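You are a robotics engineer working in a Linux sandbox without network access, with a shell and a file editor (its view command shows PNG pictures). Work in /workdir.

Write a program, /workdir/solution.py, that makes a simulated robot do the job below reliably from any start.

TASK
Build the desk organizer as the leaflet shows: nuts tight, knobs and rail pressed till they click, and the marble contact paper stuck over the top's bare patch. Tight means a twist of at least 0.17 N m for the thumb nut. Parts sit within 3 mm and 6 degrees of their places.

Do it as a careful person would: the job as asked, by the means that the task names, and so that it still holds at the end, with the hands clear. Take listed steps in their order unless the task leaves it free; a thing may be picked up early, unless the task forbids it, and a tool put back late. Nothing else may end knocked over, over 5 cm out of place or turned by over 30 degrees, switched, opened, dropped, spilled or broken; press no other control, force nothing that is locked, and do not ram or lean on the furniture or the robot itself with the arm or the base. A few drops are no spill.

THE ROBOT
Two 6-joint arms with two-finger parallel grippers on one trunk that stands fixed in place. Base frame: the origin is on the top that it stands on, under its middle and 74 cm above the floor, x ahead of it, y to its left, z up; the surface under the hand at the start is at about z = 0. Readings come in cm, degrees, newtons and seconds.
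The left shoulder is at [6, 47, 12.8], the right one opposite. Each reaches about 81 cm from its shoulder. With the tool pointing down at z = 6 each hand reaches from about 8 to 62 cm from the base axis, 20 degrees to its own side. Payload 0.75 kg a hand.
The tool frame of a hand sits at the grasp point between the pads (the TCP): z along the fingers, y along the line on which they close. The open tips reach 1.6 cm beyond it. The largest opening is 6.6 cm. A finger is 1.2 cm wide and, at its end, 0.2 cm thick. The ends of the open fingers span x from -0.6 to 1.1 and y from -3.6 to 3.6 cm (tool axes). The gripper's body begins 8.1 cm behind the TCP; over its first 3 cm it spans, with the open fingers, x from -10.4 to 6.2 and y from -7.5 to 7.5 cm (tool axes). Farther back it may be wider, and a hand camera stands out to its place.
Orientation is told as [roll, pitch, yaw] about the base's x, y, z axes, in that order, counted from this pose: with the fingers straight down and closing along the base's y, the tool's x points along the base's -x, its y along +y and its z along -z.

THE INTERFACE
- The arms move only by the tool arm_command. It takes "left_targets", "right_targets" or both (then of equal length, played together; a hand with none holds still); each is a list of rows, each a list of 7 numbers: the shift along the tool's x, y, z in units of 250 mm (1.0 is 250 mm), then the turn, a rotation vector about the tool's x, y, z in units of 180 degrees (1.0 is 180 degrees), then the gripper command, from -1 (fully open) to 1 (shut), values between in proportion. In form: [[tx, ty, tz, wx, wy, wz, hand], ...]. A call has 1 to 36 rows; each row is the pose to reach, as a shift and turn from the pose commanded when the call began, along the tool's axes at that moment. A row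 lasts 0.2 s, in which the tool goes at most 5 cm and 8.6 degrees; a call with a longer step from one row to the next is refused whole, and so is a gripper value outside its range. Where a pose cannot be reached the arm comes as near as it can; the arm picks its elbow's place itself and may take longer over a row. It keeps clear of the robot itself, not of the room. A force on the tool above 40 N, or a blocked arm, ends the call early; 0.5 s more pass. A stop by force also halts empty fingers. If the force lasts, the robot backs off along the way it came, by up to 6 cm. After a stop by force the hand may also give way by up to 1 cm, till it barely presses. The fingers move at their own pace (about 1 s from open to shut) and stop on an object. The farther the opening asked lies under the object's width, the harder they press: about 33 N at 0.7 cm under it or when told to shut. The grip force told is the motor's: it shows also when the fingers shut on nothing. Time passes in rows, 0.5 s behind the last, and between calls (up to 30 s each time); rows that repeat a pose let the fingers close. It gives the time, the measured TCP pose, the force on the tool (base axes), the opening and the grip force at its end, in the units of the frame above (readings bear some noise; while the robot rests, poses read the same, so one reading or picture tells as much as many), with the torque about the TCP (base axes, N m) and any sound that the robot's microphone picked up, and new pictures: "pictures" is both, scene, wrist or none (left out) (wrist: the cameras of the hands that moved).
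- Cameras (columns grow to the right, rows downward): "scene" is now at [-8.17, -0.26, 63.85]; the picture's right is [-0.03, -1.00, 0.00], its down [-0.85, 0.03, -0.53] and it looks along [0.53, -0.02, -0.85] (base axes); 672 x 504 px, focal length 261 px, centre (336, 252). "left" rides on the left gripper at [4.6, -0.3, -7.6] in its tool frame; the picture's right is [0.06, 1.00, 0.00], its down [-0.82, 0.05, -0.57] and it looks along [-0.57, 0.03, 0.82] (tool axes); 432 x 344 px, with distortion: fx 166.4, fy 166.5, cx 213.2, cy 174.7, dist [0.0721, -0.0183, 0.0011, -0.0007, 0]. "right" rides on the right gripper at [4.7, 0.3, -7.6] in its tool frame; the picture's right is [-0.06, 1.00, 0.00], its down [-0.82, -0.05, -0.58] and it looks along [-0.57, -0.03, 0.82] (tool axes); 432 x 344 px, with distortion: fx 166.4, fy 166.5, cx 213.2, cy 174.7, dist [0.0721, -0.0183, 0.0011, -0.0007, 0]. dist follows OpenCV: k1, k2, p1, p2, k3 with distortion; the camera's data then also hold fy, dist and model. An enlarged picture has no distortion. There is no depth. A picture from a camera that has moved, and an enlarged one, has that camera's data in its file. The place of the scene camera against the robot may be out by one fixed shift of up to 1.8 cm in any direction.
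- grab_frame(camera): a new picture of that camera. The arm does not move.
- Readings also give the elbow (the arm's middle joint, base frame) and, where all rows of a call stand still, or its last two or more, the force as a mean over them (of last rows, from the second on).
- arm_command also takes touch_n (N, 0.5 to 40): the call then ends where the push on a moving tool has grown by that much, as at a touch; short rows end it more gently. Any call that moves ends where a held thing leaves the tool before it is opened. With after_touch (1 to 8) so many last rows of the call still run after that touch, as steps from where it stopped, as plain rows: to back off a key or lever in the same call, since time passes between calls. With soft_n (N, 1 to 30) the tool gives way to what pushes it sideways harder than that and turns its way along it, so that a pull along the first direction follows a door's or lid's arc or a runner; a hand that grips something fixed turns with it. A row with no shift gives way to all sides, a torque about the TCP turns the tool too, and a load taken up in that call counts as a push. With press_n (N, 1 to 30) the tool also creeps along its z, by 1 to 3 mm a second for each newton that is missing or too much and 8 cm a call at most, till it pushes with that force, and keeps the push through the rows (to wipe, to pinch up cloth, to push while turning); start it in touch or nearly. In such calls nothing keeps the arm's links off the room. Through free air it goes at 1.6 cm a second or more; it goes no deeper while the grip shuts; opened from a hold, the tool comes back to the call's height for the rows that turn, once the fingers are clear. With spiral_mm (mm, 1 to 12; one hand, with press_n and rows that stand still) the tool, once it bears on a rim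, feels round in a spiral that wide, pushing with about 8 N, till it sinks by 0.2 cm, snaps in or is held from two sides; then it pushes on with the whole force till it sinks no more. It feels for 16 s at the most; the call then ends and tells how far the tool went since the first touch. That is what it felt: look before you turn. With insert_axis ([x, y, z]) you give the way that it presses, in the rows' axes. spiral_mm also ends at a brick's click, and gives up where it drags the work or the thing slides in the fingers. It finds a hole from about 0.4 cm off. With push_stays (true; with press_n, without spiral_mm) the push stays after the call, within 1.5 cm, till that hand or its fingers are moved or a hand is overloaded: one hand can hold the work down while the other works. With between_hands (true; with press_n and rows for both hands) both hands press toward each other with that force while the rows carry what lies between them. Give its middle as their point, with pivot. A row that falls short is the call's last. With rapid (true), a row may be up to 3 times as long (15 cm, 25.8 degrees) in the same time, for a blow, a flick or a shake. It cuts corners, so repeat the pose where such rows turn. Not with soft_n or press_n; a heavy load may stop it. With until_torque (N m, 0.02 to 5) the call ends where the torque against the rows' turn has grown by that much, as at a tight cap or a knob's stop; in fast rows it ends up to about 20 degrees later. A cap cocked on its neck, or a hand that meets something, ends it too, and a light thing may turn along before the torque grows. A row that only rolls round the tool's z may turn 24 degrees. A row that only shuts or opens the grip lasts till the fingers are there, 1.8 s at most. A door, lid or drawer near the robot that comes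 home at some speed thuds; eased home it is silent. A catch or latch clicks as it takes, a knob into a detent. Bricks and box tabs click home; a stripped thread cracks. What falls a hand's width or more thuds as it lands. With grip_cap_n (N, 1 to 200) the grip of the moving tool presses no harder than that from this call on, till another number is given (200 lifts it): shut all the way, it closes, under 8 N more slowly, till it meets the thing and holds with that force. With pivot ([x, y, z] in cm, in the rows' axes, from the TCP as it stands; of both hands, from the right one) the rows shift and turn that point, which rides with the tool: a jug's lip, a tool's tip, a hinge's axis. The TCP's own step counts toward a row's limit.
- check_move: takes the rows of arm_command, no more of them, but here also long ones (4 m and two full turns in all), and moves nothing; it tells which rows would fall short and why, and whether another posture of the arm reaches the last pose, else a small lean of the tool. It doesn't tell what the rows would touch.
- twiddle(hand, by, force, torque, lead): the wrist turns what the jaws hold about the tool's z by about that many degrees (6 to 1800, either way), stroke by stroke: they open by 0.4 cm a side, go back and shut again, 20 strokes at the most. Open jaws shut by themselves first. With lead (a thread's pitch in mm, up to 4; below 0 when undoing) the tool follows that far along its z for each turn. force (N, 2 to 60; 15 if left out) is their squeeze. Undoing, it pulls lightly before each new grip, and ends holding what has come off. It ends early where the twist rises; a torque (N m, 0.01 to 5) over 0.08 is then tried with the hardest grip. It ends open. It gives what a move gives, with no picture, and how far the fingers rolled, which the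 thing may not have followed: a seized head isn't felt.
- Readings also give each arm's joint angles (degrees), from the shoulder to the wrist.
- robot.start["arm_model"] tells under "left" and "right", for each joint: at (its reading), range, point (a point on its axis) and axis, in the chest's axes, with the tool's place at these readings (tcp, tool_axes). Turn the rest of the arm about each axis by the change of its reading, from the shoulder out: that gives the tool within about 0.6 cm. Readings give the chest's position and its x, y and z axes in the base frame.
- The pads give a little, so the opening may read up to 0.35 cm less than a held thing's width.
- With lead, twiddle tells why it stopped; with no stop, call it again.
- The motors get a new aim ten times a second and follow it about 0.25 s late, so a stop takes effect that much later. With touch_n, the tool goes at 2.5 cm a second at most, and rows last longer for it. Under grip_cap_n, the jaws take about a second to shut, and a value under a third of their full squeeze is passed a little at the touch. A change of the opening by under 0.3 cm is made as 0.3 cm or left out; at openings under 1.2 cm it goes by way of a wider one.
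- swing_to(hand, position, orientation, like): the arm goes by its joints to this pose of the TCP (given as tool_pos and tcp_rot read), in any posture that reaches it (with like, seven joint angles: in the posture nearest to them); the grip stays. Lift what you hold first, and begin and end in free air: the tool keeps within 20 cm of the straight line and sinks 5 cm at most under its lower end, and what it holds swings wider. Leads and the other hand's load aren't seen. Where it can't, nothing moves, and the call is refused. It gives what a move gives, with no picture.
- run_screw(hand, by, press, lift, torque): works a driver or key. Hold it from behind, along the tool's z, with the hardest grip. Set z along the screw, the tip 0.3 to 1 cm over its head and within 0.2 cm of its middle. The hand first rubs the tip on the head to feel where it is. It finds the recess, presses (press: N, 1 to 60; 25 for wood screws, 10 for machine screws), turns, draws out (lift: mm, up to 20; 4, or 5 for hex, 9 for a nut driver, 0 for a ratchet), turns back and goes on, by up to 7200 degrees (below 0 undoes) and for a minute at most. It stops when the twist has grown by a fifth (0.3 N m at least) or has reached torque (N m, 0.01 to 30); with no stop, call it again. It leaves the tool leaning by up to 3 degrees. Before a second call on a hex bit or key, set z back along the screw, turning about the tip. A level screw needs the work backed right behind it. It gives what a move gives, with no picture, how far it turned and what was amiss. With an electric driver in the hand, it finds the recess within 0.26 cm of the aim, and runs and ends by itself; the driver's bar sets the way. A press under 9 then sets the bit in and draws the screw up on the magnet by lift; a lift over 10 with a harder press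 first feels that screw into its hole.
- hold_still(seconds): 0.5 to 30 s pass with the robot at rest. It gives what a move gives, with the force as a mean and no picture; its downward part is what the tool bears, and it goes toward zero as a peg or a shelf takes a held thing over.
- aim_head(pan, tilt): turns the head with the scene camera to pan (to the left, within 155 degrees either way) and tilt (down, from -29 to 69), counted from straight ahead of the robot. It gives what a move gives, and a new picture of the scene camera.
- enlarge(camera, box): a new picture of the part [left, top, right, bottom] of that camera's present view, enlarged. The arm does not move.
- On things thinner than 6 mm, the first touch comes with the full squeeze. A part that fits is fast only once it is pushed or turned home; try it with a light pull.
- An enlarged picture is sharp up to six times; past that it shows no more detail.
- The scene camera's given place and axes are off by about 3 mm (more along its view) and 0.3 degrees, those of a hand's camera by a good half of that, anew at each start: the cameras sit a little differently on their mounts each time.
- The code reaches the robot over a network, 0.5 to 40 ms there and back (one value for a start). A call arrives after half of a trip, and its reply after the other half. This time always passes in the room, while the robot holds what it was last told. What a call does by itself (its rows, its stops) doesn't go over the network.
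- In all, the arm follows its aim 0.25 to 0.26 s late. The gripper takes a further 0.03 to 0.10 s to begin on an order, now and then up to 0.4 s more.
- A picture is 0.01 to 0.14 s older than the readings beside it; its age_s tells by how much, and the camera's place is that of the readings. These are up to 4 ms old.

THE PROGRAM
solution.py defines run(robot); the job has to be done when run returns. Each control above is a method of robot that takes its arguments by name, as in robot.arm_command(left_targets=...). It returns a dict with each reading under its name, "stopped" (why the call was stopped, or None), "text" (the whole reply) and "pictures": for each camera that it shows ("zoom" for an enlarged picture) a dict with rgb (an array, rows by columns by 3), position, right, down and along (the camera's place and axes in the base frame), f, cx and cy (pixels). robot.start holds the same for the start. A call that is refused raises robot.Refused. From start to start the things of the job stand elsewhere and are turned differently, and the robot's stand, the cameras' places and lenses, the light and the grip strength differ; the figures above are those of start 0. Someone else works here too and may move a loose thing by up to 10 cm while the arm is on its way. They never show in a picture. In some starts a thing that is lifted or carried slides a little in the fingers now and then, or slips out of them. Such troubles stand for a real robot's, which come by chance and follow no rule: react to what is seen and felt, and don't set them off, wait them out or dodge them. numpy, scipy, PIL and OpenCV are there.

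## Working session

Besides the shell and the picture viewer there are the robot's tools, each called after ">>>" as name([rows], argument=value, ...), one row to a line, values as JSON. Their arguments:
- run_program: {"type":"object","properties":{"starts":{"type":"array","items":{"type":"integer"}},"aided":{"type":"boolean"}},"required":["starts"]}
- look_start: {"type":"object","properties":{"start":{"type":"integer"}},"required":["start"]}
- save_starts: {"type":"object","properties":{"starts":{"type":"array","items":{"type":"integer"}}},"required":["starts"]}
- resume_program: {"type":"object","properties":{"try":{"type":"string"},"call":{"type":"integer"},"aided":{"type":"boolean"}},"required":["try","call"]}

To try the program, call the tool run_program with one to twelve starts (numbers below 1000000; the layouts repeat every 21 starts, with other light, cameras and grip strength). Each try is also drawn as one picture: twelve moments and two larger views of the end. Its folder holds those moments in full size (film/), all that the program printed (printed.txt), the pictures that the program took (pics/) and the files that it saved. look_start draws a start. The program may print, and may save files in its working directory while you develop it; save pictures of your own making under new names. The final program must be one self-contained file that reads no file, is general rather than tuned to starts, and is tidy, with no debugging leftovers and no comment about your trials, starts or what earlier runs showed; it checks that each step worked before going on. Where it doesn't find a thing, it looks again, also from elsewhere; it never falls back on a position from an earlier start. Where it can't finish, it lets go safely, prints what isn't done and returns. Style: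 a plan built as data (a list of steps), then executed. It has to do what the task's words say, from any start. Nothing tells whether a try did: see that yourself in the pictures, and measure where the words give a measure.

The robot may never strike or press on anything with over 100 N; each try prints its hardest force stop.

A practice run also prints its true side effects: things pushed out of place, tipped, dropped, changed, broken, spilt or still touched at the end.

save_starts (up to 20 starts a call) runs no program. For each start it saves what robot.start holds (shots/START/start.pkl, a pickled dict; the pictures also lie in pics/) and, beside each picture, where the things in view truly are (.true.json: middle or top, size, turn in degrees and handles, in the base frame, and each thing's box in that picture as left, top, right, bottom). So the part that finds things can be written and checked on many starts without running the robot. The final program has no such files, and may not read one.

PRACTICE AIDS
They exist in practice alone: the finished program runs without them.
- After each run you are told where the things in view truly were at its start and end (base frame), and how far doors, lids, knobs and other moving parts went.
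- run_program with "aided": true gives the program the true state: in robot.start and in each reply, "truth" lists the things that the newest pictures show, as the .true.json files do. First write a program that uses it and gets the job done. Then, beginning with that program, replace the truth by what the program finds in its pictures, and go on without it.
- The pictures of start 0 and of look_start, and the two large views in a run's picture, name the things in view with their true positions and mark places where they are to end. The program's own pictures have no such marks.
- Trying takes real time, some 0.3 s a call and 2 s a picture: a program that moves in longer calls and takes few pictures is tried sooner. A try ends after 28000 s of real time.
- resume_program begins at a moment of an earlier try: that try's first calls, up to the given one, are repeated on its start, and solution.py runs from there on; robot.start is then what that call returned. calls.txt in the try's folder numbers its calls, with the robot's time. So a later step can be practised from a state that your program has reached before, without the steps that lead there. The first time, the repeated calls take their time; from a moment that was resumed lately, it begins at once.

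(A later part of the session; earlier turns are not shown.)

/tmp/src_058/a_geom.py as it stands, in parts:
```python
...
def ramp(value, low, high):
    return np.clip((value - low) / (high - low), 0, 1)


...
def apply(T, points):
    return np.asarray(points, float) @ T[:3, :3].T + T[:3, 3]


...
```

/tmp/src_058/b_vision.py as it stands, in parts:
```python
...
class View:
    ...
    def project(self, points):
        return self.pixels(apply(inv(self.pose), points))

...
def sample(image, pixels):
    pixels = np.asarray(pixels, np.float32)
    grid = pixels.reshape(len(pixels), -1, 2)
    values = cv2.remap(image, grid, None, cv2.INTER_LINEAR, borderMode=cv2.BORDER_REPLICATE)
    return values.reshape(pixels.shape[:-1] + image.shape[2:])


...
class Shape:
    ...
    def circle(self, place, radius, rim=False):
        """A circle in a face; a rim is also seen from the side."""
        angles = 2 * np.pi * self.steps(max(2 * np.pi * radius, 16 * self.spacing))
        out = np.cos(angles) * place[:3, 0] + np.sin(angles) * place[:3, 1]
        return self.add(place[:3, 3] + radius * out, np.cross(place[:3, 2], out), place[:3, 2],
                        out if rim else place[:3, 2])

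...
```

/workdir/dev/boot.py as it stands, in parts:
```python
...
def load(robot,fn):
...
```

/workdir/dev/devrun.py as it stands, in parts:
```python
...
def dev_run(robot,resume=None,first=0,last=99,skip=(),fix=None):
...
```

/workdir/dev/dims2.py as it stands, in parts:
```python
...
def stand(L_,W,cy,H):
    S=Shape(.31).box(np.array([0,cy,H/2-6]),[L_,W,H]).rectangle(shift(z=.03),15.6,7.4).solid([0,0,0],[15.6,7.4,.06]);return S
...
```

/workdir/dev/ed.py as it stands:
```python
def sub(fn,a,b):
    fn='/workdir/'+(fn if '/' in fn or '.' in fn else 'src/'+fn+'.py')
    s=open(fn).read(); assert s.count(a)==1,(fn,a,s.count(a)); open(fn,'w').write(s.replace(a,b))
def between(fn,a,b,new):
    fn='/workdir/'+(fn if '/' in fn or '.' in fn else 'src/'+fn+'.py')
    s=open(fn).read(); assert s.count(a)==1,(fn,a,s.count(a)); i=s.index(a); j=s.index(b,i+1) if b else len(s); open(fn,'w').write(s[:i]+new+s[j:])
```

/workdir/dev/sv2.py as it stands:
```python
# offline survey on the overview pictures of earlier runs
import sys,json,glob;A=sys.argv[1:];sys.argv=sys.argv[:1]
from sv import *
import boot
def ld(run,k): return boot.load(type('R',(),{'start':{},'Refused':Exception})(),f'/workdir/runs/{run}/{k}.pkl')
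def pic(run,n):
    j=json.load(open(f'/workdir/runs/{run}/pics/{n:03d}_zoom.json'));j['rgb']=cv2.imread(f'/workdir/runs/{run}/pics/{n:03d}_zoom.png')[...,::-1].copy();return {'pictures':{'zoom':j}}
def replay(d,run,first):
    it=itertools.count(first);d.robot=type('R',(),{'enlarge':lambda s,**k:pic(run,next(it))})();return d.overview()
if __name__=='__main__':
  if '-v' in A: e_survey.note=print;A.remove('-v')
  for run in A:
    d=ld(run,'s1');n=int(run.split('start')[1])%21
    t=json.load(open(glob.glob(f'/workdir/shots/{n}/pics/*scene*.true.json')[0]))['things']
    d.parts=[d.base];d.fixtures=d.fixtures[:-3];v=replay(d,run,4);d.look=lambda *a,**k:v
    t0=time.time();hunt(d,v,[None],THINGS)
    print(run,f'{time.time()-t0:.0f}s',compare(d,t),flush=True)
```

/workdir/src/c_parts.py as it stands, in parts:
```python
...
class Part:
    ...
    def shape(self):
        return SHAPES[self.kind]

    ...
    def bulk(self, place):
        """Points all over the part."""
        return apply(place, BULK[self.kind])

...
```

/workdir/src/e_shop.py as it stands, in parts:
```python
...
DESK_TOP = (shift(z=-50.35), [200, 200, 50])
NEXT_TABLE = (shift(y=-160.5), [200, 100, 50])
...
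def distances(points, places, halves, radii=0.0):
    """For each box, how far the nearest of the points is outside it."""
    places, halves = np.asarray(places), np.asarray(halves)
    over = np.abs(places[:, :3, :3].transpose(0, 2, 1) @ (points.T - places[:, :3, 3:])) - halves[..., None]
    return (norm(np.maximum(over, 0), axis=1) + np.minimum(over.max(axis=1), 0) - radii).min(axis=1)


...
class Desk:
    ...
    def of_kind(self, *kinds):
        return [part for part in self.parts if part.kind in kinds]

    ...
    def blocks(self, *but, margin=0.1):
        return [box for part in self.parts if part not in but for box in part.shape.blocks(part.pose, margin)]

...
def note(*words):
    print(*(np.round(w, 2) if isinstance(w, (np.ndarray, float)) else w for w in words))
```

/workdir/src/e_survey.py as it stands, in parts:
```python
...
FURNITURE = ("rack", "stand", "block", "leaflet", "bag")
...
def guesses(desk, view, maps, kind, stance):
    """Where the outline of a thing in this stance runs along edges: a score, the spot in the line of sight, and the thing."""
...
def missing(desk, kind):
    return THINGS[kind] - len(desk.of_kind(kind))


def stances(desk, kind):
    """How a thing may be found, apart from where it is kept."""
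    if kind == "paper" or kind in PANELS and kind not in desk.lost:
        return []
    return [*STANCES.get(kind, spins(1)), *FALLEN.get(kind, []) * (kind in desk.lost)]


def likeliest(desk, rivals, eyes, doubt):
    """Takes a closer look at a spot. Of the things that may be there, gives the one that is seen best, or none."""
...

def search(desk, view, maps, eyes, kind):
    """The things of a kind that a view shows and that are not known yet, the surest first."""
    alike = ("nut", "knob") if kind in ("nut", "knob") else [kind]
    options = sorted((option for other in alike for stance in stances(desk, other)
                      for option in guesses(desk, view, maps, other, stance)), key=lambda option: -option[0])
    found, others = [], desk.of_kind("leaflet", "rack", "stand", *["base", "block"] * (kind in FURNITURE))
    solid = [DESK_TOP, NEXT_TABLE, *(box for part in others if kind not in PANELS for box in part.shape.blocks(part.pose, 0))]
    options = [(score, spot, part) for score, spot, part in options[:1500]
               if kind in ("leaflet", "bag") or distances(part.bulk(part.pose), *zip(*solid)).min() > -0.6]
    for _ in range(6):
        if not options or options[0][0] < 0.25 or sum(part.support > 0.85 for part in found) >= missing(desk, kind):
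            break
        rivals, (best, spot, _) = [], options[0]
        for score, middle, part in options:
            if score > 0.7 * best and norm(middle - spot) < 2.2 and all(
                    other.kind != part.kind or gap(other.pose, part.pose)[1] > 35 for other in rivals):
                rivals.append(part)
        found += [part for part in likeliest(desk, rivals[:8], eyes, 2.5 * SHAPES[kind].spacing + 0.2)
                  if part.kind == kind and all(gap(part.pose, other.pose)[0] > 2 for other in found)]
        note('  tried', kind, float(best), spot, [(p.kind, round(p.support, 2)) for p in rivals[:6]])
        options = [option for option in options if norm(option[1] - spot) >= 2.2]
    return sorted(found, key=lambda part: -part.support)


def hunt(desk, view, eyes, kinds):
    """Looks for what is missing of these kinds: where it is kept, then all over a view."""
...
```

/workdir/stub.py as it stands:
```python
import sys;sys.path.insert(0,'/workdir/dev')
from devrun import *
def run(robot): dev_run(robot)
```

```bash
cd /workdir/dev; cat > /tmp/e.py <<'E'
from ed import *
sub('e_survey','''def search(desk, view, maps, eyes, kind):''','''def dark_under_sheet(view, stand):
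    """Whether the sheet is lighter than the stand's top behind it, and than the shade before it."""
    def darkest(y, z):
        points = apply(stand.pose, [[[x, y + off, z] for off in (-0.5, 0, 0.5)] for x in range(-6, 7)])
        return np.median(sample(view.log, view.project(points)).mean(axis=2).min(axis=1))

    return darkest(-1.75, 6) - max(darkest(2.4, 6), darkest(-4.5, 0)) > 0.25


def search(desk, view, maps, eyes, kind):''')
sub('e_survey','''    for _ in range(6):
        if not options''','''    options = [option for option in options if kind != "stand" or dark_under_sheet(view, option[2])] or options
    for _ in range(6):
        if not options''')
E
python3 - < /tmp/e.py; grep -n "def apply" -A4 ../src/a_geom.py; cd /tmp; (python3 /workdir/dev/sv2.py 058_start79 055_start16 056_start58 > /tmp/o1.txt 2>&1 &) ; python3 /workdir/dev/sv2.py 056_start50 058_start70 058_start65 2>&1 | cut -c1-400; sleep 10; cut -c1-400 /tmp/o1.txt
```

```text
91:def apply(T, points):
92-    return np.asarray(points, float) @ T[:3, :3].T + T[:3, 3]
93-
94-
95-def yaw_of(T):
056_start50 46s rail:0.98z-0.0
058_start70 51s drawer:0.94!!(0.1,-179)@32,-53 rail:0.99z-0.0 MISSING:nut(1/1)
058_start65 46s rail:0.97!!(1.9,-0)@41,12z0.6
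058_start79 53s stand:0.80!!(40.8,-12)@44,6 paper:0.86!!(40.9,-12)@42,7 MISSING:rail(0/1)
055_start16 42s rail:0.97z-0.0
056_start58 44s rail:0.98z-0.0
```

```bash
cd /tmp; cat > /tmp/st2.py <<'E'
import sys;sys.path.insert(0,'/workdir/dev')
sys.argv=sys.argv[:1]
from sv2 import *
run='058_start79'
d=ld(run,'s1');n=int(run.split('start')[1])%21
t=json.load(open(glob.glob(f'/workdir/shots/{n}/pics/*scene*.true.json')[0]))['things']
d.parts=[d.base];d.fixtures=d.fixtures[:-3];v=replay(d,run,4);d.look=lambda *a,**k:v
e_survey.note=print
hunt(d,v,[None],list(THINGS)[:9])
s=d.of_kind('stand')[0]
img=v.rgb[...,::-1].copy()
for p in v.project(apply(s.pose,s.shape.rows[:,0])): cv2.circle(img,tuple(int(a) for a in p),1,(0,0,255),-1)
def darkest(stand,y,z):
    points = apply(stand.pose, [[[x, y + off, z] for off in (-0.5, 0, 0.5)] for x in range(-6, 7)])
    return np.median(sample(v.log, v.project(points)).mean(axis=2).min(axis=1))
print([darkest(s,*a) for a in ((-1.75,6),(2.4,6),(-4.5,0))])
cv2.imwrite('/tmp/a.png',img[450:1100,400:1650])
E
python3 /tmp/st2.py 2>&1 | grep -v "^  measure" | tail -12 | cut -c1-250
```

```text
  tried rack 0.6495424836601307 [33.622 34.142  2.   ] [('rack', 0.95), ('rack', 0.86), ('rack', 0.79)]
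  tried bag 0.5383660130718955 [36.563 67.472  2.   ] [('bag', 0.9), ('bag', 0.9)]
  tried block 0.6967973856209151 [34.635  1.784  2.   ] [('block', 0.98), ('block', 0.93)]
  tried drawer 0.7533986928104576 [ 40.731 -15.826   2.   ] [('drawer', 0.81), ('drawer', 0.97)]
  tried drawer 0.7256862745098039 [ 47.426 -44.168   2.   ] [('drawer', 0.94), ('drawer', 0.83)]
  tried stand 0.5617647058823529 [ 28.598 -31.524   2.   ] [('stand', 0.78)]
  tried stand 0.4762091503267974 [57.059 37.595  2.   ] [('stand', 0.71)]
  tried stand 0.44986928104575163 [44.861 11.167  2.   ] [('stand', 0.79)]
  tried stand 0.44098039215686274 [41.812 13.2    2.   ] [('stand', 0.73)]
  tried stand 0.4388888888888889 [44.861  6.085  2.   ] [('stand', 0.8)]
  tried stand 0.4318954248366013 [56.043 69.105  2.   ] [('stand', 0.64)]
[np.float32(4.636318), np.float32(4.24987), np.float32(4.3448462)]
```

View /tmp/a.png

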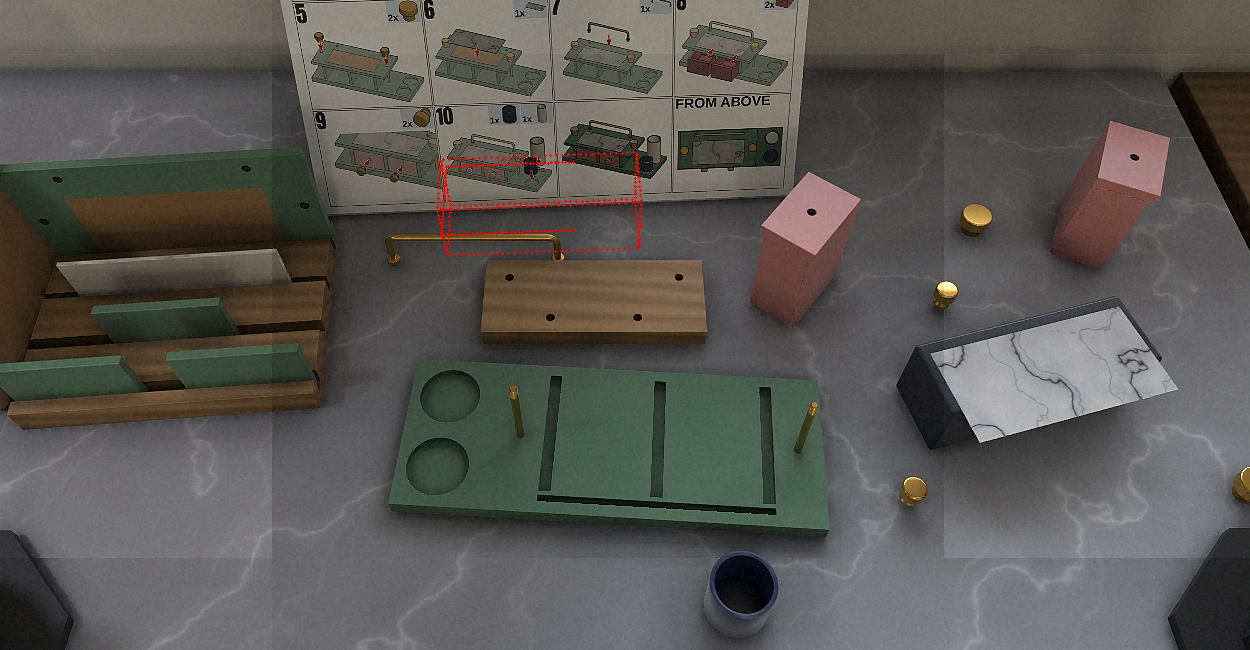

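```bash
cd /workdir/dev; cat > /tmp/e.py <<'E'
from ed import *
between('e_survey','def dark_under_sheet','def hunt(','''def contrast(view, stand):
    """How much lighter the sheet is than the stand's top behind it, and than the shade before it."""
    def darkest(y, z):
        points = apply(stand.pose, [[[x, y + off, z] for off in (-0.5, 0, 0.5)] for x in range(-6, 7)])
        return np.median(sample(view.log, view.project(points)).mean(axis=2).min(axis=1))

    return darkest(-1.75, 6) - max(darkest(2.4, 6), darkest(-4.5, 0))


def search(desk, view, maps, eyes, kind):
    """The things of a kind that a view shows and that are not known yet, the surest first."""
    def ranked(options):
        return sorted(options, key=lambda option: -option[0])

    alike = ("nut", "knob") if kind in ("nut", "knob") else [kind]
    options = ranked(option for other in alike for stance in stances(desk, other)
                     for option in guesses(desk, view, maps, other, stance))
    found, others = {}, desk.of_kind("leaflet", "rack", "stand", *["base", "block"] * (kind in FURNITURE))
    solid = [DESK_TOP, NEXT_TABLE, *(box for part in others if kind not in PANELS for box in part.shape.blocks(part.pose, 0))]
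    options = ranked((score * ramp(contrast(view, part), -0.2, 0.6) if kind == "stand" else score, spot, part)
                     for score, spot, part in options[:1500]
                     if kind in ("leaflet", "bag") or distances(part.bulk(part.pose), *zip(*solid)).min() > -0.6)
    for _ in range(6):
        if not options or options[0][0] < 0.25 or sum(part.support > 0.85 for part in found) >= missing(desk, kind):
            break
        rivals, (best, spot, _) = [], options[0]
        for score, middle, part in options:
            if score > 0.7 * best and norm(middle - spot) < 2.2 and all(
                    other.kind != part.kind or gap(other.pose, part.pose)[1] > 35 for other in rivals):
                rivals.append(part)
        found |= {part: part.support + best * (kind in FURNITURE)
                  for part in likeliest(desk, rivals[:8], eyes, 2.5 * SHAPES[kind].spacing + 0.2)
                  if part.kind == kind and all(gap(part.pose, other.pose)[0] > 2 for other in found)}
        note('  tried', kind, float(best), spot, [(p.kind, round(p.support, 2)) for p in rivals[:6]])
        options = [option for option in options if norm(option[1] - spot) >= 2.2]
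    return sorted(found, key=found.get, reverse=True)


''')
E
python3 - < /tmp/e.py; sed -n 84,128p ../src/e_survey.py | grep -n "def "; cd /tmp; (python3 /workdir/dev/sv2.py 058_start79 055_start16 058_start77 > /tmp/o1.txt 2>&1 &) ; python3 /workdir/dev/sv2.py 056_start50 058_start82 058_start66 2>&1 | cut -c1-400; sleep 10; cut -c1-400 /tmp/o1.txt
```

```text
6:def likeliest(desk, rivals, eyes, doubt):
15:def contrast(view, stand):
17:    def darkest(y, z):
24:def search(desk, view, maps, eyes, kind):
26:    def ranked(options):
056_start50 39s rail:0.98z-0.0
058_start82 33s rail:0.96z-0.0
058_start66 16s rail:0.97z1.1
058_start79 45s rail:0.96z-0.0
055_start16 35s rail:0.97z-0.0
```

```bash
cd /workdir; cat dev/devrun.py | head -120; cat fall.sh 2>/dev/null || cat dev/fall.sh
```

```text
from boot import *
import h_steps,g_skills,io,contextlib
def failed(desk,step,e):
    print(step.name,'FAILED',str(e)[:110],'call',desk.robot.n);e_shop.note('FAILED '+traceback.format_exc(limit=-3))
    snap(desk,desk.base.corners(),[None],'fail',8)
    show_truth(desk,step.kind)
h_steps.SNAP=snap;h_steps.TRUTH=show_truth;h_steps.FAILED=failed
def dev_run(robot,resume=None,first=0,last=99,skip=(),fix=None):
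    desk=load(robot,resume) if resume else Desk(Proxy(robot))
    if fix: fix(desk)
    t0=time.time()
    for k,step in enumerate(h_steps.PLAN):
        if k<first or k>last or k in skip: continue
        with contextlib.redirect_stdout(io.StringIO()): save(desk,f's{k}')
        e_shop.note(f'#### {k} {step.name} call {desk.robot.n} t {desk.robot.t} real {time.time()-t0:.0f} cpu {time.process_time():.0f}')
        flaw=h_steps.attempt(desk,step)
        show_truth(desk,step.kind,rel=step.kind!='base')
        if flaw: print('NOT DONE',k,step.name)
        if flaw and not (step.bring and desk.seated(step.kind,step.seat)) or os.path.exists('/workdir/STOP'):
            h_steps.empty_hands(desk);break
    save(desk,'end');print('real',round(time.time()-t0),'cpu',round(time.process_time()))
python3 fake.py $(seq 0 9) > /tmp/o1 2>&1 & python3 fake.py $(seq 10 19) > /tmp/o2 2>&1; wait; cat /tmp/o1 /tmp/o2 | grep -v '^ *$' | cut -c1-260 | head -c 6000
```

```bash
cd /workdir/dev; cut -c1-300 /tmp/o1.txt; rm -rf ../runs/055*/rec ../runs/056*/rec ../runs/057*/rec; (timeout 400 python3 fake.py 6 > /tmp/o1 2>&1 & timeout 400 python3 fake.py 16 > /tmp/o2 2>&1; wait); cat /tmp/o1 /tmp/o2 | grep -v '^ *$' | cut -c1-260 | head -c 3000; df -h /workdir | tail -1
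```

```text
058_start79 45s rail:0.96z-0.0
055_start16 35s rail:0.97z-0.0
058_start77 31s rail:0.97z-0.0
6 <32,-7,94:164> <30,-5,-90:32> <33,-5,-90:49> <27,-5,-90:32> <29,-8,-90:43> <26,-8,-90:51> <32,-8,-90:41> <24,-5,-90:35> <28,-11,-90:48> <23,-8,-90:35> <25,-11,-90:57> <28,-14,-90:48> <25,-14,-90:54> <22,-11,-90:33> <30,-6,-75:42> <30,-6,-105:49> <22,-14,-90:
16 <21,0,86:85> <23,1,-90:91> <22,-2,-90:86> <22,4,-90:88> <23,-5,-90:87> <24,6,-90:45> <22,-5,-75:59> <22,-2,-75:56> <22,6,-105:45> <20,1,-90:57> <20,-4,-90:57> <21,1,-75:57> <21,3,-105:66> <20,6,-90:51> <21,-5,-60:45> <20,0,-105:45> <20,4,-75:58> <20,-3,-105
/dev/vda        252G   24G   58G  30% /
```

```bash
cd /workdir/dev; for f in /tmp/o1 /tmp/o2; do sed -E 's/<[^>]*> ?//g' $f | head -c 900; echo; done; cd ..; cat > solution.py <<'E'
import sys;sys.path.insert(0,'/workdir/dev')
from devrun import *
def run(robot): dev_run(robot,resume='/workdir/runs/058_start65/s9.pkl',first=13,last=13)
E
```

```text
6 [109s] topL4 draw*R4 draw*R5 knobR5 [6s] knobL5 sim 941 cpu 146

16 baseR10 PARK:short cup baseR6 PARK:drawer [63s] upriL4 nut*R8 drawR8 PARK:knob drawR4 [11s] knobR5 [7s] knobR9 sim 1004 cpu 106
```

>>> resume_program(try="058_start65", call=485, aided=true)

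```text
start 65: the program ran to its end; ended at 806 s after 137 calls; force stops 0; side effects: none; picture: runs/060_start65/film.png
truly, at the start (base frame, cm): organizer base middle [26.8, 2.0, 4.2], turned -90.0 degrees; short upright middle [17.8, 37.4, 3.6], turned -83.0 degrees; short upright middle [19.5, 24.9, 3.6], turned -83.0 degrees; short upright middle [23.2, 31.7, 3.6], turned -83.0 degrees; back panel middle [27.8, 32.3, 3.6], turned -83.0 degrees; top panel middle [32.3, 32.9, 6.6], turned -83.0 degrees; little drawer middle [46.3, -18.2, 4.9], turned -75.0 degrees; little drawer middle [20.2, -20.9, 4.9], turned -77.0 degrees; tall cup middle [31.9, -50.3, 4.5], turned -60.0 degrees; short cup middle [10.3, -0.2, 2.3], turned 20.0 degrees; marble contact paper middle [33.9, -26.2, 6.0], turned -89.0 degrees; thumb nut middle [16.4, 1.0, 1.1], turned -42.0 degrees; thumb nut middle [21.2, -31.1, 1.1], turned 140.0 degrees; drawer knob middle [48.4, 10.5, 1.3], turned -152.0 degrees; drawer knob middle [48.9, -29.3, 1.3], turned -32.0 degrees; brass rail middle [41.7, 12.2, 0.4], turned 131.0 degrees
truly, at the end (base frame, cm): organizer base middle [26.9, 1.6, 4.2], turned -90.0 degrees; short upright middle [26.4, -3.0, 3.8], turned 180.0 degrees; short upright middle [26.5, 13.1, 3.8], turned 180.0 degrees; short upright middle [26.4, 5.0, 3.8], turned 0.0 degrees; top panel middle [26.9, 5.1, 7.0], turned -90.0 degrees; little drawer middle [46.3, -18.2, 4.9], turned -75.0 degrees; little drawer middle [20.2, -20.9, 4.9], turned -77.0 degrees; tall cup middle [31.9, -50.3, 4.5], turned -60.0 degrees; short cup middle [10.3, -0.2, 2.3], turned 20.0 degrees; marble contact paper middle [33.9, -26.2, 6.0], turned -89.0 degrees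; thumb nut middle [27.0, 15.2, 8.4], turned 172.0 degrees; thumb nut middle [26.8, -5.2, 8.4], turned 124.0 degrees; drawer knob middle [48.4, 10.5, 1.3], turned -152.0 degrees; drawer knob middle [48.9, -29.3, 1.3], turned -32.0 degrees; brass rail middle [41.7, 12.2, 0.4], turned 131.0 degrees; kraft bag middle [37.8, 62.5, 6.4]
saved end call 622 t 806.5
real 326 cpu 3
```

```bash
cd /workdir; grep -c bite runs/060_start65/notes.txt; cat runs/060_start65/printed.txt | head -5; cp stub.py solution.py; rm -rf /tmp/src_061; cp -r src /tmp/src_061; ls STOP 2>/dev/null
```

```text
15
saved end call 622 t 806.5
real 326 cpu 3
```

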